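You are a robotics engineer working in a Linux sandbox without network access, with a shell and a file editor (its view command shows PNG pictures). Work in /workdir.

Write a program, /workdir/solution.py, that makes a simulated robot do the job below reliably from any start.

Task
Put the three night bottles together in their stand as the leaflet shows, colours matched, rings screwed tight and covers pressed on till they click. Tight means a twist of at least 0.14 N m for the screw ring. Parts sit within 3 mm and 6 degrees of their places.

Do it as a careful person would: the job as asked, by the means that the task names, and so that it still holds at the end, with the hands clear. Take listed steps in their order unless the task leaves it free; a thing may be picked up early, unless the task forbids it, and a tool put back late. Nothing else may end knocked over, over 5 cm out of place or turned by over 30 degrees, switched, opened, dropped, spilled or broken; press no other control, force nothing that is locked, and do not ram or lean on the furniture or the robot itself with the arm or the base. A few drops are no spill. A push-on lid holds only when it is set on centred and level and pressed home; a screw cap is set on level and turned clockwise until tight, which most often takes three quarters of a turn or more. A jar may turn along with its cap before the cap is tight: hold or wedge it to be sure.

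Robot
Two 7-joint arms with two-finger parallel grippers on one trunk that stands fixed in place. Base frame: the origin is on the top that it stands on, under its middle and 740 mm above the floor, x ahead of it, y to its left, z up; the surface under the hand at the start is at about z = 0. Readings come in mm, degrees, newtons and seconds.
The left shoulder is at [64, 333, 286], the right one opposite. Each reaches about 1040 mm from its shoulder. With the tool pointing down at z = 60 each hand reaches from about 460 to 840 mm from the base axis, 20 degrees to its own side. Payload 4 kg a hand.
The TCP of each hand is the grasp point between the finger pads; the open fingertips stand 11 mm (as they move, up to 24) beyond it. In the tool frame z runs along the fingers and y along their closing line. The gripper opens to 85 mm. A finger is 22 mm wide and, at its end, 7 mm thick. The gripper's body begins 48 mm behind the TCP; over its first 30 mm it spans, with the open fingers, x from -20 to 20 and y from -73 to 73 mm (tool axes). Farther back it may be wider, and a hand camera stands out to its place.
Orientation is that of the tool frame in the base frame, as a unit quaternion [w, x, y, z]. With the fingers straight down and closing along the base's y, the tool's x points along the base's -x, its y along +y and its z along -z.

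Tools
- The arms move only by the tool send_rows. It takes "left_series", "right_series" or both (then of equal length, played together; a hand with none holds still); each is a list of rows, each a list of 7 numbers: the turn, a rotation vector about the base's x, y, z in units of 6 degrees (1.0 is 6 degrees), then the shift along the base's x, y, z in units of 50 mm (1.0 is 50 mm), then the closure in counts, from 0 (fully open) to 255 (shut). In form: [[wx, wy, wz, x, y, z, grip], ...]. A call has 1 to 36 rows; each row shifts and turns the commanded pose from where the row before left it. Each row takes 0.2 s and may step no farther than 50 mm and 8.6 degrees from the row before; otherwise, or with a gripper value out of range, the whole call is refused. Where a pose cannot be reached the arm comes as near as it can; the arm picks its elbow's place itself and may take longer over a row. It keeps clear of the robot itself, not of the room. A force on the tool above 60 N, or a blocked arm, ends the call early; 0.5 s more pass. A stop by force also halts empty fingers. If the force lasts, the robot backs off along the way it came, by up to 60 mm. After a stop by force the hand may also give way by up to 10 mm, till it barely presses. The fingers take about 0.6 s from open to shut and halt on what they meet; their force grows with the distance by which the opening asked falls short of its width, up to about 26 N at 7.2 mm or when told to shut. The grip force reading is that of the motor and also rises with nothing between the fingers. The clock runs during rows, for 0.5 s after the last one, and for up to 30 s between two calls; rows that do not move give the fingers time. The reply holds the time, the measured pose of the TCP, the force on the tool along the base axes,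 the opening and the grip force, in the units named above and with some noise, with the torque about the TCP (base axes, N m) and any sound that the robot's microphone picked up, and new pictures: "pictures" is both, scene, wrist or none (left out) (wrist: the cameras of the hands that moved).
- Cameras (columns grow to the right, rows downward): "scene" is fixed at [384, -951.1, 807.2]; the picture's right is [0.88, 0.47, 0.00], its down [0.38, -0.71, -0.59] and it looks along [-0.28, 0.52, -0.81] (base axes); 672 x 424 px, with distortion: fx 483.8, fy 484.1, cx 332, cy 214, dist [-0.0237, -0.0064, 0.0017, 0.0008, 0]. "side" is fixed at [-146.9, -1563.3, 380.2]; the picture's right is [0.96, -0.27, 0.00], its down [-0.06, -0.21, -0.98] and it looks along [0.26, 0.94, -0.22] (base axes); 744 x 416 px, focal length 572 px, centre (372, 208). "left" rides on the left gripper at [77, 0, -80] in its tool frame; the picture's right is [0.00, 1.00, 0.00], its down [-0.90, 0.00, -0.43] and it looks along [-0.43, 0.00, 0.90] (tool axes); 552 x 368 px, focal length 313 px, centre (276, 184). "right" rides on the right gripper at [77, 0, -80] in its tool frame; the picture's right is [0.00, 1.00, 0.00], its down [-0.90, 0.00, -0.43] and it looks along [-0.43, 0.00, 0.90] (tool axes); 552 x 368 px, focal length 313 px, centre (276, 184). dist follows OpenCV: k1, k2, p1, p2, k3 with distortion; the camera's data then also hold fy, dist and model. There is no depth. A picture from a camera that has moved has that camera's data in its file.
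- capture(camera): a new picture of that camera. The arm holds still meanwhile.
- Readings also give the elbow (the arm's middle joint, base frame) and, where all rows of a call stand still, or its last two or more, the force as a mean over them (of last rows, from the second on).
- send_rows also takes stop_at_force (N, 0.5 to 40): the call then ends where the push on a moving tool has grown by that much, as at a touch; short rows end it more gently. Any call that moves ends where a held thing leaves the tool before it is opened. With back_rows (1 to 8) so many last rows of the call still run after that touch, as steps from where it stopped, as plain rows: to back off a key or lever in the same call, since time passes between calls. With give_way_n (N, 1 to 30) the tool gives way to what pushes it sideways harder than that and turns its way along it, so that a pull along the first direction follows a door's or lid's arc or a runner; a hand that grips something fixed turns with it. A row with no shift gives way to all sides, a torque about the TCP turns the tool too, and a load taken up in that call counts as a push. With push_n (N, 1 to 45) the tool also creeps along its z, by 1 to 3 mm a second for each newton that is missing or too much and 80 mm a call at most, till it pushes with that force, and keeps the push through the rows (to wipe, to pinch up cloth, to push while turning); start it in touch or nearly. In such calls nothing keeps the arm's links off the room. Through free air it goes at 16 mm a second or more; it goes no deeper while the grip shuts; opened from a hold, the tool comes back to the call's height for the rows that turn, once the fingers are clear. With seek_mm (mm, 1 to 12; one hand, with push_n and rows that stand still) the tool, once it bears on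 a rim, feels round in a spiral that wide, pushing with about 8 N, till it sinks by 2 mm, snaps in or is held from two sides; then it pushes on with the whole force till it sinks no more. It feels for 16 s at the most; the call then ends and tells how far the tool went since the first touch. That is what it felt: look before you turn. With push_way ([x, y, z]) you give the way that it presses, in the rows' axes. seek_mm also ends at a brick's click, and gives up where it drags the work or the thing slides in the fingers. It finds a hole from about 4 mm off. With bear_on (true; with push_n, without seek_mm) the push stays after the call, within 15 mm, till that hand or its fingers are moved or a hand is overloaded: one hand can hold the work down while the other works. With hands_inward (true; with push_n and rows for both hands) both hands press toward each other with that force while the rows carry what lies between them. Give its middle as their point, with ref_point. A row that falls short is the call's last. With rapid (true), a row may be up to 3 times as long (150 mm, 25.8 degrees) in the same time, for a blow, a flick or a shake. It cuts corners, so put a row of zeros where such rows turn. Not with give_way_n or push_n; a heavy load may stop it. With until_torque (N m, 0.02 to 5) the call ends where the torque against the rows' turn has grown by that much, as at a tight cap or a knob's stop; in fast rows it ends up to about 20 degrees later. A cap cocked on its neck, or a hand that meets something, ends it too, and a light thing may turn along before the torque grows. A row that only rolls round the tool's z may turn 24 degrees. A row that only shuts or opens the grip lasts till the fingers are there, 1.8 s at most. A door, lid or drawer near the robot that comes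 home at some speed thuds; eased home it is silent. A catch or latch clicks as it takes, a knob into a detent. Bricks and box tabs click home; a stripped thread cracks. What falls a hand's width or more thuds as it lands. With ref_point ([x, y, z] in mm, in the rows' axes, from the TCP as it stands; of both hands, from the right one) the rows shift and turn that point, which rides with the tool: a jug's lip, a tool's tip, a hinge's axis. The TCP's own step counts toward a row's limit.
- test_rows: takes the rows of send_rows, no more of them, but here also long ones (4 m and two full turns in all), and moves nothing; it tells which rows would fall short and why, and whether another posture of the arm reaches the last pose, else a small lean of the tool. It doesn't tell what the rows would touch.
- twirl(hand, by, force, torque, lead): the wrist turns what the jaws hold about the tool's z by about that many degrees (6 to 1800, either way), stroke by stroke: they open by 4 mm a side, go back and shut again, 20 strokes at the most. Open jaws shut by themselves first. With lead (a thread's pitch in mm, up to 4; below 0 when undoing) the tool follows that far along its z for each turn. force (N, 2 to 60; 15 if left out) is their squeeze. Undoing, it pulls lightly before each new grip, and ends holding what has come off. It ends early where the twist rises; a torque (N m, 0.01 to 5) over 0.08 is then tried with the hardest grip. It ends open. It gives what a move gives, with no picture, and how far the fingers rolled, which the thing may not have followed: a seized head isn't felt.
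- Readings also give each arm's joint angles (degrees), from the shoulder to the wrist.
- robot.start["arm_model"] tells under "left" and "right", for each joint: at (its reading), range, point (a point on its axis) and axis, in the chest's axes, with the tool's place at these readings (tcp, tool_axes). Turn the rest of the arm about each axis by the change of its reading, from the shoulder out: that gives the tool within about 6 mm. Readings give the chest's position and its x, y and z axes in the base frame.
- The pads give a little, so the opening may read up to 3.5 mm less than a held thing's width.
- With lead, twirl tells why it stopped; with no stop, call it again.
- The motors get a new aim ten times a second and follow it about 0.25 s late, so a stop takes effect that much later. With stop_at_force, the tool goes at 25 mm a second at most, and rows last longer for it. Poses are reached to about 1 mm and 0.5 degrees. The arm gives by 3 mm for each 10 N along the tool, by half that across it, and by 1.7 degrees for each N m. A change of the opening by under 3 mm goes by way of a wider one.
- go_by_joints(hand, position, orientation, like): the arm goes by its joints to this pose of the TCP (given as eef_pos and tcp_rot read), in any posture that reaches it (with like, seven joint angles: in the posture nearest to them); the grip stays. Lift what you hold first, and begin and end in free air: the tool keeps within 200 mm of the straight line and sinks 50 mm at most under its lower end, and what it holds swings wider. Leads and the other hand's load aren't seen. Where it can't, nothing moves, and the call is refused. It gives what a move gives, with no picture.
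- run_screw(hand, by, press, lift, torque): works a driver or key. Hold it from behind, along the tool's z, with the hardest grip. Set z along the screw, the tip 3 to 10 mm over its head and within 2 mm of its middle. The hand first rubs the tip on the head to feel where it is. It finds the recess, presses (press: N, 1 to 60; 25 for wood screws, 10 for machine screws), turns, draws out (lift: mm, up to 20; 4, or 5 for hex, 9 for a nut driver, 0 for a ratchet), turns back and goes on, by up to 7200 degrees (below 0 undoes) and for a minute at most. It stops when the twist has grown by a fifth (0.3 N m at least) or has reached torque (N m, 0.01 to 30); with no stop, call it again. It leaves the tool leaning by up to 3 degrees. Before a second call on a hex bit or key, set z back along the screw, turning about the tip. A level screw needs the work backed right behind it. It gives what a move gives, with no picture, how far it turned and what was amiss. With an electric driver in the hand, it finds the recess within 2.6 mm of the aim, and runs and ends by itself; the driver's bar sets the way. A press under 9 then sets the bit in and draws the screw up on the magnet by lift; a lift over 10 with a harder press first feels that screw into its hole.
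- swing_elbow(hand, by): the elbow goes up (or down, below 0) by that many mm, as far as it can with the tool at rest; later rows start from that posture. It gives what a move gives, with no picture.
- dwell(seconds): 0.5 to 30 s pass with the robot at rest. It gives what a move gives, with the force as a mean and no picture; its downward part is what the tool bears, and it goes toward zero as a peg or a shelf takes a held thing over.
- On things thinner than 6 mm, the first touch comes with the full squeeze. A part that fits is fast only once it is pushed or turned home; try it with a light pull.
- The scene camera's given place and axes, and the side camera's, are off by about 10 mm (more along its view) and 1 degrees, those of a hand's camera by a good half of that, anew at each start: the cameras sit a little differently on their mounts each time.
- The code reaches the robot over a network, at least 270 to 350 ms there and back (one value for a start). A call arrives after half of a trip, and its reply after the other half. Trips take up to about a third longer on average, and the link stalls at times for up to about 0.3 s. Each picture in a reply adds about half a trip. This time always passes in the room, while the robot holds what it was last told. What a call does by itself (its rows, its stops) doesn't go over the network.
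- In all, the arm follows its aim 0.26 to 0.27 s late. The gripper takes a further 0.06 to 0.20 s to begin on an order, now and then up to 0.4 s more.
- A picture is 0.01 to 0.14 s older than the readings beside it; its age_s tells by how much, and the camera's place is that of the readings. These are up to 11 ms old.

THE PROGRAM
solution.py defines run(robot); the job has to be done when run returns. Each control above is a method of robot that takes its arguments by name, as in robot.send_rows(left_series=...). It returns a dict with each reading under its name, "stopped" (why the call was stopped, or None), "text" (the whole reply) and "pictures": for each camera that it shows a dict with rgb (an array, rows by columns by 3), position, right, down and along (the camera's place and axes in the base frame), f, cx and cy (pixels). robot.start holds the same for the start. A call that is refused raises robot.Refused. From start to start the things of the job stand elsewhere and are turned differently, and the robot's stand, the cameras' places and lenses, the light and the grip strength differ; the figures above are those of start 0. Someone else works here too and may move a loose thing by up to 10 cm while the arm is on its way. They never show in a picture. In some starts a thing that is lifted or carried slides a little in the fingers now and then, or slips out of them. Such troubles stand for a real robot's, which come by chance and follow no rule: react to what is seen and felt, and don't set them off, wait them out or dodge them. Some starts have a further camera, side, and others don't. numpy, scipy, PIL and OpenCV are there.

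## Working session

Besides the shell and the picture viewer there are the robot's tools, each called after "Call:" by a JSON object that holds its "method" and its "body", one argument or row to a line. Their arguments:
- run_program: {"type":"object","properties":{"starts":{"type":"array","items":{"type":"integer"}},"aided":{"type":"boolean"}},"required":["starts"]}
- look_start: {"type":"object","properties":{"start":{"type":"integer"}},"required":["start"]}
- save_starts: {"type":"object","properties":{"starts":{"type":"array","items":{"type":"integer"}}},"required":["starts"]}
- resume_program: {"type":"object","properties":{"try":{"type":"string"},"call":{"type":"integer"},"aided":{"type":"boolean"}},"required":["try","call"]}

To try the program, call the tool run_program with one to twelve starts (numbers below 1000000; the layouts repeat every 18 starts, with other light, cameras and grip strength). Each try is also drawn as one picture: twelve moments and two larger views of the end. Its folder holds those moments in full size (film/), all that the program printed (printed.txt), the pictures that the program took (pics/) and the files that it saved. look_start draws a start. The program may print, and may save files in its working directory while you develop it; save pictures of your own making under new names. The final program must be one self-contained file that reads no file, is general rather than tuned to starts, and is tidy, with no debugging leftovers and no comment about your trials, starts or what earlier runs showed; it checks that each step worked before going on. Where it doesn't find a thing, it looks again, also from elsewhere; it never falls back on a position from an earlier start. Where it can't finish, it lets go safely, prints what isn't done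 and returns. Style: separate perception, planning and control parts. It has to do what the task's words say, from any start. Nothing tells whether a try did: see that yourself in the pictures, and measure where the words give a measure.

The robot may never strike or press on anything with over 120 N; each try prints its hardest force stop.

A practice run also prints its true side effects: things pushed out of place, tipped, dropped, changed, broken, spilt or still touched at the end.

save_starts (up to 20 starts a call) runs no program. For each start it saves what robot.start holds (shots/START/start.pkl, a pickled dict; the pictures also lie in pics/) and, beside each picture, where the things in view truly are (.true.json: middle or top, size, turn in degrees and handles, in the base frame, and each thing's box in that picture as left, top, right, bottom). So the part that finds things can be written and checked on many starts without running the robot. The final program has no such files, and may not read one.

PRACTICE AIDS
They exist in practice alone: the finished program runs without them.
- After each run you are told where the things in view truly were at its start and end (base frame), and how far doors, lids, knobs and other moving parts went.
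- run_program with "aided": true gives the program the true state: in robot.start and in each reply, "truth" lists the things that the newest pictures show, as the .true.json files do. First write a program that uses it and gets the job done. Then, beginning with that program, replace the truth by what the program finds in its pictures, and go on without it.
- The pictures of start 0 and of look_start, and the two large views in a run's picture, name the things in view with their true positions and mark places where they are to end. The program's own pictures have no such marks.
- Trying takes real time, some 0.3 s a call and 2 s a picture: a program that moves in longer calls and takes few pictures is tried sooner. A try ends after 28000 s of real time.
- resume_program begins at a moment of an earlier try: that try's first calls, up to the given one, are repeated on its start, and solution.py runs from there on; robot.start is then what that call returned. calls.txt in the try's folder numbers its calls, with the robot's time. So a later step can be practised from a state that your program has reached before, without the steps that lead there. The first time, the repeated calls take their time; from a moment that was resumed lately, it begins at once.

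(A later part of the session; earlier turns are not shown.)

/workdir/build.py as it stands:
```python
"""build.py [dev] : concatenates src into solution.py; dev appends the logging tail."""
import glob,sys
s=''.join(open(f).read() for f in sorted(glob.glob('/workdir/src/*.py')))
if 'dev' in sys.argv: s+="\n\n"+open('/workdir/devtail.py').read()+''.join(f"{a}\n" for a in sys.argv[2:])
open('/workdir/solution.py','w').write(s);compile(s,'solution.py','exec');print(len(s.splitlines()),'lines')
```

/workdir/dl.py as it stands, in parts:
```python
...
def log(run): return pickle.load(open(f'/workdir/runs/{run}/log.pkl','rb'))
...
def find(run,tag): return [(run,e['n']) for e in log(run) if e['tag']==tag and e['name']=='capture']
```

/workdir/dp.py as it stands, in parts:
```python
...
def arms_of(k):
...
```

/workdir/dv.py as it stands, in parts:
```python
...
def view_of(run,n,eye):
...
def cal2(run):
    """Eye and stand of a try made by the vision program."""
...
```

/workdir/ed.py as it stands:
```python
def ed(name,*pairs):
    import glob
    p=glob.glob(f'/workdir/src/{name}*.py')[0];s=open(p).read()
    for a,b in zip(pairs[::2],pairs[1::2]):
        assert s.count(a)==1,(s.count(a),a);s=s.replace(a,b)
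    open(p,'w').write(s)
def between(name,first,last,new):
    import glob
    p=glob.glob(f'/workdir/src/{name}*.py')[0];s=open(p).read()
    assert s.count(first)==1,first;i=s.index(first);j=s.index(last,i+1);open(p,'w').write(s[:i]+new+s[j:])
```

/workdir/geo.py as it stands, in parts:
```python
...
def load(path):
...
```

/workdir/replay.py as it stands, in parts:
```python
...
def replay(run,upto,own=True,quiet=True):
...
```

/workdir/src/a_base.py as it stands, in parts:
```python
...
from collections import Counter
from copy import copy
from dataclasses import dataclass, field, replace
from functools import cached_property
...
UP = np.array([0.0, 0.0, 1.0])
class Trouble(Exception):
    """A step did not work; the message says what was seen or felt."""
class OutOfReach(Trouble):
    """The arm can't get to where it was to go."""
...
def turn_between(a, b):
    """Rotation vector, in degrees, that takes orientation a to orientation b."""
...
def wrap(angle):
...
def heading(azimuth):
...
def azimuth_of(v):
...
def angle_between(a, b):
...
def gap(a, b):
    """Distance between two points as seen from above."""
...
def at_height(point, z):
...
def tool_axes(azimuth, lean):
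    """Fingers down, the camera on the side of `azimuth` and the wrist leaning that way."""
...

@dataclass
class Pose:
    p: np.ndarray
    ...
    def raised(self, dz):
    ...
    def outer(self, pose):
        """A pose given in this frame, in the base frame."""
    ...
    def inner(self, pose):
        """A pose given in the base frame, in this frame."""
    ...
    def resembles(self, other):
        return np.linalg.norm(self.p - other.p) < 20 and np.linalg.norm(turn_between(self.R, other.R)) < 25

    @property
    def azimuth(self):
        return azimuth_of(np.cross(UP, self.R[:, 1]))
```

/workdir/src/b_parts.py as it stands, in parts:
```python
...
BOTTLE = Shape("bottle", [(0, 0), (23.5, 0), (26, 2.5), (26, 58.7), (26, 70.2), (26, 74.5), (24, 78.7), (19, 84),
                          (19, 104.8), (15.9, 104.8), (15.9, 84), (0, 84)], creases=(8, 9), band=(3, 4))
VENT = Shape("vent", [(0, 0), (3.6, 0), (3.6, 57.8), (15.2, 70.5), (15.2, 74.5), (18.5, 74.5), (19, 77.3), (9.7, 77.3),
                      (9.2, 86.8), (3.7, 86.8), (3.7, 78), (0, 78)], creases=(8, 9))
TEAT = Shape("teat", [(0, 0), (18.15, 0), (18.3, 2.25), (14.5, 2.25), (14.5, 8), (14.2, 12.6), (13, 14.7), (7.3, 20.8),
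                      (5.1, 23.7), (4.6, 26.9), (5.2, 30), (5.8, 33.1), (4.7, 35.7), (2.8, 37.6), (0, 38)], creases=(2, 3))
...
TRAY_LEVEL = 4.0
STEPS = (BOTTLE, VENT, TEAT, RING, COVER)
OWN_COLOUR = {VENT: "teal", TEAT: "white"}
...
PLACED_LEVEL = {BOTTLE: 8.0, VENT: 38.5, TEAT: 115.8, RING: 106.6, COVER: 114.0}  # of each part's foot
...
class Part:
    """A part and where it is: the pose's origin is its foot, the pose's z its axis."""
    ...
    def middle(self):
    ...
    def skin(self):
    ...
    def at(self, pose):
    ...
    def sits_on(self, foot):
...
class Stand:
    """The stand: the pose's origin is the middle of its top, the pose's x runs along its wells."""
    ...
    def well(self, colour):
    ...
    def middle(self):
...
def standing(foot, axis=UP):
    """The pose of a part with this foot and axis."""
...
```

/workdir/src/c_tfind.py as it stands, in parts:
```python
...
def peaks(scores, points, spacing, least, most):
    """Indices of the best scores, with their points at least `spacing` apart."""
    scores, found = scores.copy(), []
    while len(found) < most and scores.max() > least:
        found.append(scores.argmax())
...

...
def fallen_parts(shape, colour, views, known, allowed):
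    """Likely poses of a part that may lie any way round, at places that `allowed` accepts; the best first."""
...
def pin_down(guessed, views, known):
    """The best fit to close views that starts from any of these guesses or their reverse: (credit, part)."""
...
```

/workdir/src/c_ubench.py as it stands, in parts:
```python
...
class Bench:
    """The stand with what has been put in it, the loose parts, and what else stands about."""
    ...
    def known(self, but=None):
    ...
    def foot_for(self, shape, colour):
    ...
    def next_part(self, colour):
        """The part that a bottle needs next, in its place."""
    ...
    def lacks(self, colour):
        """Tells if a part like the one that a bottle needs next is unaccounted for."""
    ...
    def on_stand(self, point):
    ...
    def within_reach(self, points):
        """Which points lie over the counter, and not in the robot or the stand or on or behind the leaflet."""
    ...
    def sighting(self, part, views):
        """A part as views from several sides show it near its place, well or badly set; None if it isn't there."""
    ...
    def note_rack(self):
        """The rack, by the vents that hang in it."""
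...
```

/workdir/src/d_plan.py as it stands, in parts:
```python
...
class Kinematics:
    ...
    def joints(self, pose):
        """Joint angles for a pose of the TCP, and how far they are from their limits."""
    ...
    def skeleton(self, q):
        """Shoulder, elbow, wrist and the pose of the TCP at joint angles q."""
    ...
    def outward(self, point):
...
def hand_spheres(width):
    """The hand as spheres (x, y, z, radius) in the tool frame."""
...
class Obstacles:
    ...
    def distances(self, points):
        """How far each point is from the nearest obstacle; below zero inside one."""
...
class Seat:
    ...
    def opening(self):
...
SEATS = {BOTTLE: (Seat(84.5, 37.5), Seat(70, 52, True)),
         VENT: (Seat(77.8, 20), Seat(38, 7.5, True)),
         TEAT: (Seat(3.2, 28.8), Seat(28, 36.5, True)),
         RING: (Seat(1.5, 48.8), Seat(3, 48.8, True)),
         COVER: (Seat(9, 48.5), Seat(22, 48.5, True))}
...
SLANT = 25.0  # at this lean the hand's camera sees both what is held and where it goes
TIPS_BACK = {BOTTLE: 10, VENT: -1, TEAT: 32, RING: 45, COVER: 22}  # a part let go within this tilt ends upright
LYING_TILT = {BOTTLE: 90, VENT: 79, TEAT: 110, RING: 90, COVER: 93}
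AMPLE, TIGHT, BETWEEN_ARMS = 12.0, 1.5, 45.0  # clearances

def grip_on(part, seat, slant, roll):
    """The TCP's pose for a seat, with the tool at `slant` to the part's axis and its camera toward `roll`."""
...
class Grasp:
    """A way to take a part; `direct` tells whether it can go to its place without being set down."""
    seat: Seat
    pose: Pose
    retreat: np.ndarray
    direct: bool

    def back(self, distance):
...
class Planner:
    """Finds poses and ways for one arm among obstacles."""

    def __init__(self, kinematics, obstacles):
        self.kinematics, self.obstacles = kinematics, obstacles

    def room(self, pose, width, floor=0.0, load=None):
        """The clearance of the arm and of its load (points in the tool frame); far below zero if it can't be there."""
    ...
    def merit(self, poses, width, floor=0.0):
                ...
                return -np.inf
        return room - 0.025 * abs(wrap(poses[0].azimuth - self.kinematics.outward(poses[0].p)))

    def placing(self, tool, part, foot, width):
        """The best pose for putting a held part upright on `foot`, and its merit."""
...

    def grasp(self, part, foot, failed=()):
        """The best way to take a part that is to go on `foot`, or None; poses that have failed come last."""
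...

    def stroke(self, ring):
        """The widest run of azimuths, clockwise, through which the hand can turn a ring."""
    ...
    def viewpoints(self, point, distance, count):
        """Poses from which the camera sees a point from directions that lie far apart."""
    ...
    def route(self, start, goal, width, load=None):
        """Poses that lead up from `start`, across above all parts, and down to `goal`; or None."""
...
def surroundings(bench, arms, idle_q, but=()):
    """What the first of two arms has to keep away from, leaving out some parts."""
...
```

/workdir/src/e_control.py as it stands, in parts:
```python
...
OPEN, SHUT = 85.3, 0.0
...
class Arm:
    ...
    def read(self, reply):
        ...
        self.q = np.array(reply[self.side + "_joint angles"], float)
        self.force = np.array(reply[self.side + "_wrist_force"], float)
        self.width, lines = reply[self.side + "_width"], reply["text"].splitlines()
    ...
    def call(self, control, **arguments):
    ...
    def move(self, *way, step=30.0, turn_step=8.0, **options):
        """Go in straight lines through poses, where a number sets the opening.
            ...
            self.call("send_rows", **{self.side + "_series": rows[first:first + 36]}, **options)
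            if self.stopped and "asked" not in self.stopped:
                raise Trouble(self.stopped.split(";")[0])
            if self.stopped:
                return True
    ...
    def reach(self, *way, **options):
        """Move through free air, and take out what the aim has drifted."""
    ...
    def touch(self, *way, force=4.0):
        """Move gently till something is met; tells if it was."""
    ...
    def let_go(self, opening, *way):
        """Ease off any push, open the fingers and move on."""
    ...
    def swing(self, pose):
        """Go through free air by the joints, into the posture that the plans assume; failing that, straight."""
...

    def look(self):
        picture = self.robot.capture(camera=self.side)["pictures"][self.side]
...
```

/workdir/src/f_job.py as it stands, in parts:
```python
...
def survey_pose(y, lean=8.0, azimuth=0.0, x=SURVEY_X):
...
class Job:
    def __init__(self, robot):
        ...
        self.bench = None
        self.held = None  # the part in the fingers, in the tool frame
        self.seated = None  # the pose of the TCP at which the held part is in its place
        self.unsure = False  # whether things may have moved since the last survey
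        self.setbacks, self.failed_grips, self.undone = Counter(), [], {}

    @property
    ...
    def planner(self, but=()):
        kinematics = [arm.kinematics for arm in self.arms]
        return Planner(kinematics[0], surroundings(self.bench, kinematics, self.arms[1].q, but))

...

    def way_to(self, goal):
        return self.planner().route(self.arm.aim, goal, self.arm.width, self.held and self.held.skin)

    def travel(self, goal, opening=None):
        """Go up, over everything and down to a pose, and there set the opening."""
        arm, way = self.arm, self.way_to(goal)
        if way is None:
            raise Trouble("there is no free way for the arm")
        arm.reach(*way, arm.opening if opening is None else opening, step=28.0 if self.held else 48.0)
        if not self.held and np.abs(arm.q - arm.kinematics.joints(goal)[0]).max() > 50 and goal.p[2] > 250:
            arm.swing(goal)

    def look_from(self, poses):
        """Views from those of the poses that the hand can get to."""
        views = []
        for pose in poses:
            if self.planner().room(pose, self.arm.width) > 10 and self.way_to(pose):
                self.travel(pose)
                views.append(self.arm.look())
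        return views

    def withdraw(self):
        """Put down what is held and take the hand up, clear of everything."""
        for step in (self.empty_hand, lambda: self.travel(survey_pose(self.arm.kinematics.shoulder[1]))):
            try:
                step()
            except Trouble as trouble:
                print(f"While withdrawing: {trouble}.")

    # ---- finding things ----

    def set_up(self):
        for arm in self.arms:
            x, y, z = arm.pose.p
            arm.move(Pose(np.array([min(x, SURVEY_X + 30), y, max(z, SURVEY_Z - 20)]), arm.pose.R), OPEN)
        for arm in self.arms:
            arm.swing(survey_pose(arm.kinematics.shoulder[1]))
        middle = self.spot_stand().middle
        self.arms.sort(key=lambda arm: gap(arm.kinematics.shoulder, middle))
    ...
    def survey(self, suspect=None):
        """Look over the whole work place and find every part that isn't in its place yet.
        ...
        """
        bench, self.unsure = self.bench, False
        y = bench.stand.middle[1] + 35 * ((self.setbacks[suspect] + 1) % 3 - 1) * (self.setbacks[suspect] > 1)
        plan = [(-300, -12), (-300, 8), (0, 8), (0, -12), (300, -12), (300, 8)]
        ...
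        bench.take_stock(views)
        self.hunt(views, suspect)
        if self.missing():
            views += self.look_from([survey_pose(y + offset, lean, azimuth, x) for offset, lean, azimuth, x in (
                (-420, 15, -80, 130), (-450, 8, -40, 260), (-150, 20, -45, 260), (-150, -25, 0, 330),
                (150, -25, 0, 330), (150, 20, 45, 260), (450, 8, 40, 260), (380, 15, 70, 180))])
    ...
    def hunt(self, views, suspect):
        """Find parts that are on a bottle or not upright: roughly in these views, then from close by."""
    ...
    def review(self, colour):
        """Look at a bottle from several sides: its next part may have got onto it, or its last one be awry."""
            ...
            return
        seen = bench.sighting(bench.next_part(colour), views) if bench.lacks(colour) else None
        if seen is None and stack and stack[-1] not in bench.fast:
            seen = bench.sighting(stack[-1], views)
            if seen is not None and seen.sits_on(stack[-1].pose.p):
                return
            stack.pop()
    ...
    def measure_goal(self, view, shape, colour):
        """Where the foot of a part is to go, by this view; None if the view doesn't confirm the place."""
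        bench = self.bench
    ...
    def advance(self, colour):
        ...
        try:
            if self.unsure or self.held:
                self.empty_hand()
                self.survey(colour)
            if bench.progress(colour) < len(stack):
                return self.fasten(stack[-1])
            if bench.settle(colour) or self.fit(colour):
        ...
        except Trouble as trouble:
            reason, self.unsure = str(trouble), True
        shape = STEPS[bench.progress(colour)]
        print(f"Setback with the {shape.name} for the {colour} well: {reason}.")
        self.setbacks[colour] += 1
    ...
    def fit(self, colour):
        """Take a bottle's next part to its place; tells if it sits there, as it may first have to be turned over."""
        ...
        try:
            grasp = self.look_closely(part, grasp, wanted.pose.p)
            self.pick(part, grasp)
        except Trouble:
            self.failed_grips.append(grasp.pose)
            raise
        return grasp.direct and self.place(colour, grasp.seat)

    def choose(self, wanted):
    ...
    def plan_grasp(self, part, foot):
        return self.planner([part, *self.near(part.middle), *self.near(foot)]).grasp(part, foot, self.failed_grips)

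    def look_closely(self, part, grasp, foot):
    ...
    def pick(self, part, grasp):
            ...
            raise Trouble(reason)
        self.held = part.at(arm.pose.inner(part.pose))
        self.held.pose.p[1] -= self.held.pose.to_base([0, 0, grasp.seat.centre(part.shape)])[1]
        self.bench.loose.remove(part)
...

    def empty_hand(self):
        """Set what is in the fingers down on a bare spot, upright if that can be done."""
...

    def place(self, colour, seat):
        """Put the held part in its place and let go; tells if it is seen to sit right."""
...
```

```bash
cd /workdir && cat > t_x.py <<'E'
from dv import *
run='021_start6';E,S=cal2(run);L=log(run)
B=Bench(S,[[64,333,0],[64,-333,0]]);B.leaflet=[np.array([313.3,-749.7,0]),np.array([375.2,-276.6,0])]
for c,k in(('yellow',3),('red',3),('purple',2)):B.stacks[c]=[Part(sh,OWN_COLOUR.get(sh,c),standing(at_height(S.well(c),PLACED_LEVEL[sh]))) for sh in STEPS[:k]]
print({(tuple(t['centre']),t['tilt']) for e in L[670:1200] for t in e['reply'].get('truth',[]) if t['name']=='silicone teat'})
for lo in(670,780):
    ns=[n for _,n in find(run,'survey') if n>lo][:6];V=[view_of(run,n,E) for n in ns]
    print([(p.middle.round(),round(p.tilt)) for p in fallen_parts(TEAT,'white',V,B.known(),B.within_reach)])
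E
python3 t_x.py
```

```text
{((186.0, -231.0, 135.0), 0), ((192.0, -271.0, 95.0), 114), ((185.0, -319.0, 135.0), 0)}
[(array([ 187., -281.,   83.]), 164), (array([ 191., -275.,   90.]), 81), (array([ 193., -274.,   94.]), 161), (array([ 195., -271.,   97.]), 118), (array([ 194., -283.,   93.]), 59), (array([ 191., -278.,   92.]), 155), (array([ 195., -275.,   97.]), 55), (array([ 185., -285.,   82.]), 148)]
[(array([ 191., -272.,   94.]), 136), (array([ 198., -271.,  103.]), 71), (array([ 202., -274.,  114.]), 45), (array([ 196., -281.,   98.]), 60), (array([ 191., -281.,   89.]), 154), (array([ 200., -273.,  107.]), 133), (array([ 201., -281.,  107.]), 155), (array([ 202., -280.,  109.]), 49)]
```

```bash
cd /workdir && python3 build.py && grep -n "OutOfReach\|def sighting\|def outline\|TRUNK" src/*.py | cut -c1-110 && sed -n '/def hunt/,/def review/p' src/f_job.py
```

```text
1844 lines
src/a_base.py:23:class OutOfReach(Trouble):
src/c_see.py:120:    def outline(self, points):
src/c_ubench.py:8:TRUNK = np.array([25.0, 0.0, 0.0])  # where the robot's middle stands on the counter
src/c_ubench.py:16:        self.posts = np.array([*shoulders, TRUNK])[:, :2]
src/c_ubench.py:103:    def sighting(self, part, views):
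src/d_plan.py:312:    obstacles.add_cylinder(TRUNK, UP, 50, 85)
    def hunt(self, views, suspect):
        """Find parts that are on a bottle or not upright: roughly in these views, then from close by."""
        bench = self.bench
        for colour in sorted(self.unfinished(), key=lambda colour: colour != suspect):
            if colour == suspect or bench.lacks(colour):
                self.review(colour)
        for shape, colour in self.missing():
            tried = []
            for guess in fallen_parts(shape, colour, views, bench.known(), bench.within_reach):
                if len(tried) == 3 or any(gap(guess.middle, place) < 50 for place in tried):
                    continue
                tried.append(guess.middle)
                close = self.look_from(self.planner().viewpoints(guess.middle, 260, 3))
                guesses_close = fallen_parts(shape, colour, close, bench.known(),
                                             lambda points: np.linalg.norm(points - guess.middle, axis=1) < 110)
                sure, part = pin_down(guesses_close[:6], close, bench.known())
                if sure > 0.5:
                    bench.loose.append(part)
                    break

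    def review(self, colour):
```

```bash
cd /workdir && python3 - <<'E'
from ed import *
ed('a_','''        return np.linalg.norm(self.p - other.p) < 20 and np.linalg.norm(turn_between(self.R, other.R)) < 25
''','''        return gap(self.p, other.p) < 50 and np.trace(self.R.T @ other.R) > 1 + 2 * np.cos(np.radians(20))
''','''        return azimuth_of(np.cross(UP, self.R[:, 1]))
''','''        return azimuth_of(np.cross(UP, self.R[:, 1]))

    @property
    def lean(self):
        return azimuth_of([-self.R[2, 2], -self.R[2, 0]])
''')
ed('d_','''    """A way to take a part; `direct` tells whether it can go to its place without being set down."""
    seat: Seat
    pose: Pose
    retreat: np.ndarray
    direct: bool
''','''    """A way to take a part; `direct` tells whether it can go to its place without being set down."""
    seat: Seat
    pose: Pose
    retreat: np.ndarray
    direct: bool
''','''    """Finds poses and ways for one arm among obstacles."""

    def __init__(self, kinematics, obstacles):
        self.kinematics, self.obstacles = kinematics, obstacles
''','''    """Finds poses and ways for one arm among obstacles; it shuns poses like those that have `failed`."""

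    def __init__(self, kinematics, obstacles, failed=()):
        self.kinematics, self.obstacles, self.failed = kinematics, obstacles, failed
''','''        return room - 0.025 * abs(wrap(poses[0].azimuth - self.kinematics.outward(poses[0].p)))
''','''        sideways = abs(wrap(poses[0].azimuth - self.kinematics.outward(poses[0].p)))
        return room - 0.025 * sideways - 6 * sum(poses[0].resembles(other) for other in self.failed)
''','''@dataclass
class Grasp:''','''def stances(held, width):
    """The leans at which the hand can bring a part (given in the tool frame) down on the counter, as (cost, lean)
    with the cheapest first. From a cost of LYING on, the part doesn't end upright."""
    hand, options = hand_spheres(width), []
    for lean in range(-90, 91, 4):
        R = tool_axes(0, lean)
        tilt = angle_between(R @ held.axis, UP)
        if (hand[:, :3] @ R[2] - hand[:, 3] - 10 * (hand[:, 3] > 10)).min() > (held.skin @ R[2]).min():
            cost = 0.15 * tilt if tilt < TIPS_BACK[held.shape] else LYING + 0.3 * abs(tilt - LYING_TILT[held.shape])
            options.append((cost + 0.04 * abs(lean), lean))
    return sorted(options)


def come_to_rest(part, level):
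    """A part as it ends up once it has been let go on a flat surface."""
    tilt = 0.0 if part.tilt < TIPS_BACK[part.shape] else np.radians(LYING_TILT[part.shape])
    axis = np.cos(tilt) * UP + np.sin(tilt) * heading(azimuth_of(part.axis))
    part = part.at(standing(part.middle - part.shape.height / 2 * axis, axis))
    return part.at(part.pose.raised(level - part.skin[:, 2].min()))


@dataclass
class Grasp:''','''AMPLE, TIGHT, BETWEEN''','''LYING = 20.0  # the cost of having to lay a part down, in mm of clearance
AMPLE, TIGHT, BETWEEN''')
between('d_','    def grasp(','    def stroke(','''    def grasp(self, part, foot, dearest=np.inf):
        """The best way to take a part that is to go on `foot`, at no more than a given cost; or None."""
        options = []
        for seat, size, side in product(SEATS[part.shape], (25, 15, 35, 45, 55, 66, 78, 90), (1, -1)):
            slant = side * size
            if not seat.reverse and (15 <= slant <= 35 or part.shape in (BOTTLE, VENT)):
                options.append((0.08 * abs(size - SLANT) + 2 * (side < 0), True, seat, slant))
            for cost, _ in stances(part.at(grip_on(part, seat, slant, 0).inner(part.pose)), seat.opening)[:1]:
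                options.append((7 + cost, False, seat, slant))
        floor = min(part.skin[:, 2].min(), TRAY_LEVEL) + 0.5
        best, most = None, -np.inf
        for cost, direct, seat, slant in sorted(options, key=lambda option: option[0]):
            if most >= AMPLE - cost or cost > dearest:
                break
            if direct and self.placing(grip_on(part, seat, slant, 0), part, foot, seat.opening)[1] < 0:
                continue
            for roll in range(0, 360, 6):
                pose = grip_on(part, seat, slant, roll)
                lean = angle_between(-pose.R[:, 2], UP)
                if lean < 56 and abs(pose.R[2, 1]) < 0.45:
                    grasp = Grasp(seat, pose, UP if part.tilt < 3 else -pose.R[:, 2], direct)
                    way = [pose, grasp.back(25), grasp.back(55), pose.raised(45), grasp.back(55).raised(90)]
                    merit = self.merit(way, seat.opening, floor) - cost
                    merit -= 0.04 * max(lean - SLANT, 0) + 5 * abs(pose.R[2, 1])
                    if merit > most:
                        best, most = grasp, merit
        return best

    def resting(self, start, held, width, spots, foot):
        """The best pose for setting down a part (given in the tool frame) that is to go on `foot` later, or None:
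        so that it stands on one of the spots, else so that it lies there ready for a better grasp."""
        options, leans = [], stances(held, width)
        leans = [pair for pair in leans if pair[0] < LYING] + [pair for pair in leans if pair[0] >= LYING][:3]
        for (cost, lean), spot, azimuth in product(leans, spots, range(0, 360, 30)):
            R = tool_axes(azimuth, lean)
            pose = Pose(at_height(spot - R @ held.middle, -(held.skin @ R[2]).min()), R)
            options.append((self.merit([pose, pose.raised(130)], width, -1.0) - cost, pose))
        tried, reachable = [], []
        for merit, pose in sorted(options, key=lambda option: -option[0]):
            if merit == -np.inf or len(reachable) == 16:
                break
            if not any(pose.resembles(other) for other in tried):
                tried.append(pose)
                if self.route(start, pose.raised(130), width, held.skin):
                    reachable.append(pose)
                    if self.grasp(come_to_rest(held.at(pose.outer(held.pose)), 0.0), foot, LYING):
                        return pose
        return reachable[0] if reachable else None

''')
ed('e_','''            if self.stopped and "asked" not in self.stopped:
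                raise Trouble(self.stopped.split(";")[0])
''','''            if self.stopped and "asked" not in self.stopped:
                raise (OutOfReach if "out of reach" in self.stopped else Trouble)(self.stopped.split(";")[0])
''','''    def look(self):''','''    def raise_elbow(self):
        """Bring the elbow back up, if it has strayed from where the plans take it to be."""
        planned = self.kinematics.skeleton(self.kinematics.joints(self.pose)[0])[1]
        if np.linalg.norm(self.elbow - planned) > 90 or abs(self.q[2]) > 50:
            try:
                self.call("swing_elbow", hand=self.side, by=float(max(planned[2] - self.elbow[2], 0) + 20))
            except Trouble:
                pass

    def look(self):''','''        self.force = np.array''','''        self.elbow = np.array(reply[self.side + "_elbow"], float)
        self.force = np.array''')
ed('f_','''        self.held = None  # the part in the fingers, in the tool frame
''','''        self.held, self.gripped = None, 0.0  # the part in the fingers, in the tool frame, and their opening on it
''','''        self.setbacks, self.failed_grips, self.undone = Counter(), [], {}
''','''        self.goal, self.failed = None, []  # where the hand was sent last, and such poses as led to trouble
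        self.setbacks, self.undone = Counter(), {}
''','self.arms[1].q, but))','self.arms[1].q, but), self.failed)','.grasp(part, foot, self.failed_grips)','.grasp(part, foot)',
'''        try:
            grasp = self.look_closely(part, grasp, wanted.pose.p)
            self.pick(part, grasp)
        except Trouble:
            self.failed_grips.append(grasp.pose)
            raise
''','''        grasp = self.look_closely(part, grasp, wanted.pose.p)
        self.pick(part, grasp)
''','''            if self.unsure or self.held:
                self.empty_hand()
                self.survey(colour)
''','''            if self.unsure or self.held:
                self.empty_hand(colour)
            if self.unsure:
                self.survey(colour)
''','''            reason, self.unsure = str(trouble), True
''','''            reason, self.unsure = str(trouble), True
            self.failed.append(self.goal)
''','''        self.held = part.at(arm.pose.inner(part.pose))
''','''        self.held, self.gripped = part.at(arm.pose.inner(part.pose)), arm.width
''','''        bench = self.bench
        if shape is BOTTLE:
''','''        bench = self.bench
        if not 10 < view.tool.lean < 42:
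            return bench.foot_for(shape, colour)
        if shape is BOTTLE:
''','''        """Where the foot of a part is to go, by this view; None if the view doesn't confirm the place."""''',
'''        """Where the foot of a part is to go, or None if a view that should confirm that place doesn't."""''',
'''        bench, self.unsure = self.bench, False
''','''        bench = self.bench
''','''            self.hunt(views, suspect)

    def missing''','''            self.hunt(views, suspect)
        self.unsure = False

    def missing''')
between('f_','    def way_to(','    # ---- finding things','''    def travel(self, goal, opening=None):
        """Go up, over everything and down to a pose, and there set the opening."""
        arm, self.goal, step = self.arm, goal, 28.0 if self.held else 48.0
        way = self.planner().route(arm.aim, goal, arm.width, self.held and self.held.skin)
        if way is None:
            raise OutOfReach("there is no free way for the arm")
        if max(abs(arm.aim.lean), abs(goal.lean)) > 32:
            for first in range(0, len(way) - 1, 3):
                arm.move(*way[:-1][first:first + 3], step=step)
                arm.raise_elbow()
            way = [goal]
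        arm.reach(*way, arm.opening if opening is None else opening, step=step)
        arm.raise_elbow()
        if not self.held and np.abs(arm.q - arm.kinematics.joints(goal)[0]).max() > 50 and goal.p[2] > 250:
            arm.swing(goal)

    def look_from(self, poses):
        """Views from those of the poses that the hand can get to."""
        views = []
        for pose in poses:
            if self.planner().room(pose, self.arm.width) > 10:
                with suppress(OutOfReach):
                    self.travel(pose)
                    views.append(self.arm.look())
        return views

    def withdraw(self):
        """Put down what is held and take the hand up, clear of everything."""
        for step in (self.empty_hand, lambda: self.travel(survey_pose(self.arm.kinematics.shoulder[1]))):
            try:
                step()
            except Trouble as trouble:
                print(f"While withdrawing: {trouble}.")

''')
between('f_','        for shape, colour in self.missing():\n            tried','    def review(','''        for kind in self.missing():
            tried, finds = [], [(0.55, None)]
            for guess in fallen_parts(*kind, views, bench.known(), bench.within_reach):
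                if len(tried) < 3 and finds[-1][0] < 0.65 and all(gap(guess.middle, place) > 50 for place in tried):
                    tried.append(guess.middle)
                    finds.append(self.close_in(guess))
            part = max(finds, key=lambda find: find[0])[1]
            if part is not None:
                bench.loose.append(part)

    def close_in(self, guess):
        """Look at a guessed part from several sides; gives the credit of the best fit there, and that fit."""
        bench, views = self.bench, self.look_from(self.planner().viewpoints(guess.middle, 260, 3))

        def near(points):
            return (np.linalg.norm(points - guess.middle, axis=1) < 110) & bench.within_reach(points)

        sure, part = pin_down(fallen_parts(*guess.kind, views, bench.known(), near)[:6], views, bench.known())
        return (sure, part) if part is not None and near(part.middle[None])[0] else (0.0, None)

''')
ed('f_','''        seen = bench.sighting(bench.next_part(colour), views) if bench.lacks(colour) else None
''','''        lacking = bench.lacks(colour)
        seen = bench.sighting(bench.next_part(colour), views) if lacking else None
''','''            if seen is not None and seen.sits_on(stack[-1].pose.p):
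''','''            if lacking if seen is None else seen.sits_on(stack[-1].pose.p):
''')
between('f_','    def empty_hand(','    def place(','''    def holding(self):
        """Tells if the part is still in the fingers. Over the stand they may have closed on another one."""
        arm = self.arm
        if self.held is None or arm.width < 4:
            return False
        return abs(arm.width - self.gripped) < 4 or not self.bench.on_stand(arm.pose.p)

    def empty_hand(self, colour=None):
        """Set what is in the fingers down on a bare spot, upright if that can be done."""
        arm, bench = self.arm, self.bench
        if not self.holding():
            self.held, self.unsure = None, True
            return arm.move(max(arm.width + 12 * (arm.opening == SHUT), 40.0))
        planner, foot = self.planner(), bench.foot_for(self.held.shape, colour or bench.stand.colours[0])
        worth = 3 * np.minimum(planner.obstacles.distances(bench.bare_spots + 30 * UP), 130)
        worth += 1000 - np.linalg.norm(bench.bare_spots - arm.pose.p, axis=1)
        spots = bench.bare_spots[peaks(worth, bench.bare_spots, 70, 0, 7)]
        pose = self.planner(self.near(foot)).resting(arm.aim, self.held, arm.width + 12, spots, foot)
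        if pose is None:
            raise Trouble(f"there is no room to set the {self.held} down")
        self.travel(pose.raised(130))
        arm.touch(pose.raised(-6), force=3.0)
        part, self.held = come_to_rest(self.held.at(pose.outer(self.held.pose)), 0.0), None
        arm.let_go(min(arm.width + 25, OPEN), Pose(arm.pose.p - 30 * pose.R[:, 2] + 30 * UP, pose.R))
        bench.loose.append(part)
        self.unsure |= part.tilt > 3

''')
ed('a_','from copy import copy\n','from contextlib import suppress\nfrom copy import copy\n')
ed('e_','''            try:
                self.call("swing_elbow", hand=self.side, by=float(max(planned[2] - self.elbow[2], 0) + 20))
            except Trouble:
                pass
''','''            with suppress(Trouble):
                self.call("swing_elbow", hand=self.side, by=float(max(planned[2] - self.elbow[2], 0) + 20))
''')
ed('c_tf','while len(found) < most and scores.max() > least:','while len(found) < most and scores.max(initial=least) > least:')
E
python3 build.py
cat > t_mc.py <<'E'
"""Monte Carlo of the planner on fallen parts."""
from dp import *
import sys,replay
def real_bench(run):
    f=f'view/bench_{run}.pkl'
    if not os.path.exists(f):
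        n=[e['n'] for e in log(run) if e['tag']=='look_closely'][0];j,G=replay.replay(run,n);b=j.bench
        pickle.dump((b.leaflet,b.bare_spots,b.stand.colours,b.stand.pose.p,b.stand.pose.R,[(p.shape.name,p.colour,p.pose.p) for p in b.loose]),open(f,'wb'))
    lf,sp,cs,p,R,lo=pickle.load(open(f,'rb'));B=Bench(Stand(cs,Pose(p,R)),[[64,333,0],[64,-333,0]]);B.leaflet,B.bare_spots=lf,sp
    N={s.name:s for s in STEPS};B.loose=[Part(N[n],c,standing(p)) for n,c,p in lo];B.note_rack();return B
rng=np.random.default_rng(int(sys.argv[1]));N=int(sys.argv[2])
for name in sys.argv[3:]:
  flip=name.endswith('!');sh=[s for s in STEPS if s.name==name.strip('!')][0];out=[];t0=time.time()
  while len(out)<N:
    k=int(rng.choice([3,4,7,10]));B=real_bench(f'021_start{k}');K,q=arms_of(k);ci=rng.integers(3);c=B.stand.colours[ci]
    for s,cc in product(STEPS,B.stand.colours):
        p=[p for p in B.loose if p.kind==(s,OWN_COLOUR.get(s,cc))][0];B.loose.remove(p)
        if (s,cc)==(sh,c):break
        B.stacks[cc].append(p.at(standing(B.foot_for(s,cc))))
    foot=B.foot_for(sh,c);near=[p for p in B.placed if gap(p.middle,foot)<15 and p.shape is not BOTTLE];PL=lambda but=():Planner(K[0],surroundings(B,K,q,but))
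    xy=np.array([rng.uniform(70,420),B.stand.middle[1]+(1 if k==7 else 1)*(rng.uniform(0,420) if sh in(BOTTLE,VENT) else rng.uniform(-420,60)),0])
    part=p.at(standing(xy+[0,0,sh.height],-UP)) if flip else come_to_rest(p.at(standing(xy,heading(rng.uniform(0,360)))),0.)
    if PL().obstacles.distances(part.skin).min()<1 or not B.within_reach(part.middle[None])[0]:continue
    s='';cur=Pose(np.array([300,xy[1],330.]),tool_axes(0,8))
    for _ in range(5):
        g=PL(near).grasp(part,foot)
        if g is None:s+=f'N({part.middle[0]:.0f},{part.middle[1]-B.stand.middle[1]:.0f},room{PL().obstacles.distances(part.skin).min():.0f})';break
        if not PL().route(cur,g.back(55).raised(90),60):s+='R';break
        held=part.at(g.pose.inner(part.pose))
        if g.direct:
            pose,m=PL(near).placing(g.pose,part,foot,g.seat.opening);clear=max([foot[2]+sh.height]+[o.skin[:,2].max() for o in B.placed])+6-foot[2]
            s+=f'D{pose.lean:.0f}' if PL().route(g.pose.raised(15),pose.raised(clear),g.seat.width,held.skin) else f'r{pose.lean:.0f}';break
        w=3*np.minimum(PL().obstacles.distances(B.bare_spots+30*UP),130)+1000-np.linalg.norm(B.bare_spots-g.pose.p,axis=1)
        pose=PL(near).resting(g.pose.raised(15),held,g.seat.opening,B.bare_spots[peaks(w,B.bare_spots,70,0,7)],foot)
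        if pose is None:s+='X';break
        h=held.at(pose.outer(held.pose));part=come_to_rest(h,0.);s+=f'u{h.tilt:.0f}/{pose.lean:.0f}' if part.tilt<3 else 'l';cur=pose.raised(60)
    out.append(s)
  print(name,round((time.time()-t0)/N),'s:',*out,flush=True)
E
python3 t_mc.py 0 1 ring; (timeout 500 python3 t_mc.py 1 12 bottle vent 'ring!' > /tmp/a.txt 2>&1 & timeout 500 python3 t_mc.py 1 12 teat cover ring > /tmp/b.txt 2>&1; wait); cat /tmp/a.txt /tmp/b.txt
```

```text
1906 lines
plan 10 [('askew', 'cover', 1, 4), ('carry', 'ring', 2, 0.2)]
sim 94 calls 0 real 19 MB 327
ring 22 s: u12/-54R
plan 4 [('carry', 'teat', 0, 0.5), ('carry', 'cover', 1, 0.5)]
sim 93 calls 0 real 23 MB 391
plan 3 [('carry', 'vent', 1, 0.5), ('hover', 'teat', 2, 1)]
sim 91 calls 0 real 23 MB 486
plan 7 []
sim 101 calls 0 real 22 MB 534
bottle 9 s: D45 lu8/82D25 u8/82D25 D45 D66 lD78 D-66 D45 D78 u8/-82D25 D45 D78
vent 2 s: D66 D78 D78 D-35 D45 D-55 D66 D78 D-66 D55 lD66 D66
ring! 6 s: lu12/-54D25 lu28/-50D25 lu36/-54D25 lR lD35 lu1/-54D25 lu24/42D25 lu12/-54D25 lu24/42D25 lu12/-54D25 lR lu12/-54D25
plan 4 [('carry', 'teat', 0, 0.5), ('carry', 'cover', 1, 0.5)]
sim 93 calls 0 real 23 MB 391
plan 3 [('carry', 'vent', 1, 0.5), ('hover', 'teat', 2, 1)]
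sim 91 calls 0 real 22 MB 486
plan 7 []
sim 101 calls 0 real 23 MB 533
teat 10 s: lu28/-62D25 u28/-62D25 N(187,-189,room7) u32/46D25 lu28/-62R lu32/-58D25 u32/46D25 lu32/-58D25 N(289,-256,room2) lu32/-58D25 u28/-62D25 u24/-54D25
cover 4 s: u20/-58D25 u20/-58R u8/-58R u8/-58D25 u20/46D25 u9/46D25 u8/-58R u8/-58R u20/46D25 u20/46D25 u5/-50D25 u5/-50D25
ring 2 s: u24/-54R D35 R u13/42D25 u16/-50R D35 u44/46D25 u44/46D25 D35 u36/-54R u44/46D25 D35
```

```bash
cd /workdir; wc -l src/*.py solution.py; cat src/a_base.py src/b_parts.py
```

```text
   118 src/a_base.py
   147 src/b_parts.py
   355 src/c_see.py
   162 src/c_tfind.py
   153 src/c_ubench.py
   353 src/d_plan.py
   112 src/e_control.py
   506 src/f_job.py
  1906 solution.py
  3812 total
"""Puts three night bottles together in their stand: bottles, vents, teats, rings, covers.

Lengths are in mm, angles in degrees, forces in N, all in the robot's base frame.
"""
from collections import Counter
from contextlib import suppress
from copy import copy
from dataclasses import dataclass, field, replace
from functools import cached_property
from itertools import permutations, product

import cv2
import numpy as np
from scipy.spatial.transform import Rotation
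from scipy.stats import qmc

UP = np.array([0.0, 0.0, 1.0])


class Trouble(Exception):
    """A step did not work; the message says what was seen or felt."""


class OutOfReach(Trouble):
    """The arm can't get to where it was to go."""


# ======================================================================================
# Geometry
# ======================================================================================

def unit(v):
    v = np.asarray(v, float)
    return v / np.maximum(np.linalg.norm(v, axis=-1, keepdims=True), 1e-9)


def turn(vector):
    """Rotation matrix of a rotation vector given in degrees."""
    return Rotation.from_rotvec(np.asarray(vector, float), degrees=True).as_matrix()


def turn_between(a, b):
    """Rotation vector, in degrees, that takes orientation a to orientation b."""
    return Rotation.from_matrix(b @ a.T).as_rotvec(degrees=True)


def wrap(angle):
    return (angle + 180.0) % 360.0 - 180.0


def heading(azimuth):
    return np.array([np.cos(np.radians(azimuth)), np.sin(np.radians(azimuth)), 0.0])


def azimuth_of(v):
    return float(np.degrees(np.arctan2(v[1], v[0])))


def angle_between(a, b):
    return float(np.degrees(np.arccos(np.clip(unit(a) @ unit(b), -1.0, 1.0))))


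def gap(a, b):
    """Distance between two points as seen from above."""
    return float(np.hypot(a[0] - b[0], a[1] - b[1]))


def at_height(point, z):
    return np.array([point[0], point[1], z], float)


def tool_axes(azimuth, lean):
    """Fingers down, the camera on the side of `azimuth` and the wrist leaning that way."""
    out, t = heading(azimuth), np.radians(lean)
    x = np.cos(t) * out - np.sin(t) * UP
    z = -np.sin(t) * out - np.cos(t) * UP
    return np.column_stack([x, np.cross(z, x), z])


@dataclass
class Pose:
    p: np.ndarray
    R: np.ndarray

    def raised(self, dz):
        return Pose(self.p + dz * UP, self.R)

    def lifted_to(self, z):
        return Pose(at_height(self.p, z), self.R)

    def turned(self, vector, about):
        Q = turn(vector)
        return Pose(about + Q @ (self.p - about), Q @ self.R)

    def to_base(self, points):
        return np.asarray(points, float) @ self.R.T + self.p

    def to_local(self, points):
        return (np.asarray(points, float) - self.p) @ self.R

    def outer(self, pose):
        """A pose given in this frame, in the base frame."""
        return Pose(self.to_base(pose.p), self.R @ pose.R)

    def inner(self, pose):
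        """A pose given in the base frame, in this frame."""
        return Pose(self.to_local(pose.p), self.R.T @ pose.R)

    def resembles(self, other):
        return gap(self.p, other.p) < 50 and np.trace(self.R.T @ other.R) > 1 + 2 * np.cos(np.radians(20))

    @property
    def azimuth(self):
        return azimuth_of(np.cross(UP, self.R[:, 1]))

    @property
    def lean(self):
        return azimuth_of([-self.R[2, 2], -self.R[2, 0]])


# ======================================================================================
# The parts
# ======================================================================================

class Shape:
    """A solid of revolution, given by its section: (radius, height) pairs, anticlockwise.

    `creases` are the corners of the section that show as lines, `band` is the pair of corners
    between which a clear part is painted, and a `frosted` part's colour fades toward its outline.
    """
    CELL = 0.25

    def __init__(self, name, section, creases=(), band=None, frosted=False):
        self.name, self.creases, self.band, self.frosted = name, creases, band, frosted
        self.section = np.array(section, float)
        self.radius, self.height = self.section.max(axis=0)
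        self.sides = np.roll(self.section, -1, axis=0) - self.section
        self.normals = unit(self.sides[:, ::-1] * [1, -1])
        self.skin = np.array([r * heading(azimuth) + z * UP for r, z in self.section for azimuth in range(0, 360, 20)])
        margin = 8
        solid = np.zeros((int(self.height / self.CELL) + 2 * margin, 2 * int(self.radius / self.CELL) + 4 * margin), np.uint8)
        middle = solid.shape[1] // 2
        for sign in (1, -1):
            cv2.fillPoly(solid, [np.round(self.section * [sign, 1] / self.CELL + [middle, margin]).astype(np.int32)], 1)
        self.core, self.margin = cv2.erode(solid, np.ones((5, 5), np.uint8))[:, middle:].astype(bool), margin

    @cached_property
    def marks(self):
        """Points that show the shape's colour: (toward the viewer, sideways, along the axis from the middle)."""
        lengths = np.hypot(*self.sides.T) * (self.section[:, 0] + self.sides[:, 0] / 2 > 0.1)
        angles = np.radians(wrap(137.5 * np.arange(72)))
        if self.band:
            lengths, angles = lengths * (np.arange(len(lengths)) == self.band[0]), 0.4 * angles
        at = np.interp((np.arange(72) + 0.5) / 72 * lengths.sum(), np.append(0, lengths.cumsum()), range(len(lengths) + 1))
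        i = at.astype(int)
        r, z = (self.section[i] + (at - i)[:, None] * self.sides[i] - min(1.5, self.height) * self.normals[i]).T
        return np.column_stack([r * np.cos(angles), r * np.sin(angles), z - self.height / 2])

    @cached_property
    def blanks(self):
        """Points just outside the coloured part's outline when it is seen from above, in the axes of `marks`."""
        angles = np.radians(np.arange(-180, 180, 15))
        z = np.interp(np.cos(angles), [-0.3, 0.3], [self.marks[:, 2].max() + 2, self.marks[:, 2].min() - 2])
        return np.column_stack([(self.radius + 4.5) * np.cos(angles), (self.radius + 4.5) * np.sin(angles), z])

    def contains(self, points):
        r = np.minimum(np.hypot(points[..., 0], points[..., 1]) / self.CELL, self.core.shape[1] - 1)
        z = np.clip(points[..., 2] / self.CELL + self.margin, 0, self.core.shape[0] - 1)
        return self.core[z.astype(int), r.astype(int)]


BOTTLE = Shape("bottle", [(0, 0), (23.5, 0), (26, 2.5), (26, 58.7), (26, 70.2), (26, 74.5), (24, 78.7), (19, 84),
                          (19, 104.8), (15.9, 104.8), (15.9, 84), (0, 84)], creases=(8, 9), band=(3, 4))
VENT = Shape("vent", [(0, 0), (3.6, 0), (3.6, 57.8), (15.2, 70.5), (15.2, 74.5), (18.5, 74.5), (19, 77.3), (9.7, 77.3),
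                      (9.2, 86.8), (3.7, 86.8), (3.7, 78), (0, 78)], creases=(8, 9))
TEAT = Shape("teat", [(0, 0), (18.15, 0), (18.3, 2.25), (14.5, 2.25), (14.5, 8), (14.2, 12.6), (13, 14.7), (7.3, 20.8),
                      (5.1, 23.7), (4.6, 26.9), (5.2, 30), (5.8, 33.1), (4.7, 35.7), (2.8, 37.6), (0, 38)], creases=(2, 3))
RING = Shape("ring", [(19.9, 0), (24.4, 0), (24.7, 10.8), (21.5, 11.5), (21.1, 19.5), (20.2, 20.4), (15.1, 20.4),
                      (15, 17), (19.9, 17)])
COVER = Shape("cover", [(0, 0), (24.4, 0), (23.6, 20), (22.4, 29.8), (19.9, 38.5), (17.5, 43.7), (14.2, 46), (0, 47)],
              frosted=True)
WELL = Shape("well", [(30.05, 0), (33.8, 0), (33.8, 0.05), (30.05, 0.05)])

COLOURS = ("yellow", "red", "purple")
STAND_SIZE = (270.0, 96.0, 32.0)
WELL_SPACING = 88.0
TRAY_LEVEL = 4.0
STEPS = (BOTTLE, VENT, TEAT, RING, COVER)
OWN_COLOUR = {VENT: "teal", TEAT: "white"}
SUPPLY_LEVEL = {BOTTLE: TRAY_LEVEL, VENT: 11.0, TEAT: TRAY_LEVEL, RING: TRAY_LEVEL, COVER: TRAY_LEVEL}
PLACED_LEVEL = {BOTTLE: 8.0, VENT: 38.5, TEAT: 115.8, RING: 106.6, COVER: 114.0}  # of each part's foot
TIGHT_RING_LEVEL = 102.0
THREAD_PITCH = 3.5
VENT_DISC = 74.5  # the height on a vent of the face by which it hangs


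@dataclass(eq=False)
class Part:
    """A part and where it is: the pose's origin is its foot, the pose's z its axis."""
    shape: Shape
    colour: str
    pose: Pose

    def pieces(self):
        return [self]

    @property
    def kind(self):
        return self.shape, self.colour

    @property
    def axis(self):
        return self.pose.R[:, 2]

    @property
    def middle(self):
        return self.pose.p + self.shape.height / 2 * self.axis

    @property
    def tilt(self):
        return angle_between(self.axis, UP)

    @property
    def skin(self):
        return self.pose.to_base(self.shape.skin)

    def at(self, pose):
        return Part(self.shape, self.colour, pose)

    def sits_on(self, foot):
        return gap(self.pose.p, foot) < 3 and abs(self.pose.p[2] - foot[2]) < 4 and self.tilt < 5

    def hides(self, points, eye):
        """Which of the points lie behind this part, seen from `eye`."""
        depths = np.linalg.norm(self.middle - eye) + np.arange(-0.6, 0.6, 0.03) * max(self.shape.height, 50)
        on_the_way = eye + depths[:, None, None] * unit(points - eye)
        nearer = depths[:, None] < np.linalg.norm(points - eye, axis=1)
        return (self.shape.contains(self.pose.to_local(on_the_way)) & nearer).any(axis=0)

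    def __str__(self):
        return f"{self.colour} {self.shape.name}" if self.colour in COLOURS else self.shape.name


@dataclass(eq=False)
class Stand:
    """The stand: the pose's origin is the middle of its top, the pose's x runs along its wells."""
    colours: tuple
    pose: Pose

    def pieces(self):
        return [Part(WELL, colour, Pose(self.well(colour), self.pose.R)) for colour in self.colours]

    def well(self, colour):
        return self.pose.to_base([(self.colours.index(colour) - 1) * WELL_SPACING, 0, 0])

    @property
    def middle(self):
        return self.pose.p


def standing(foot, axis=UP):
    """The pose of a part with this foot and axis."""
    axis = unit(axis)
    x = unit(np.cross([0, 1, 0] if abs(axis[1]) < 0.9 else [1, 0, 0], axis))
    return Pose(np.asarray(foot, float), np.column_stack([x, np.cross(axis, x), axis]))
```

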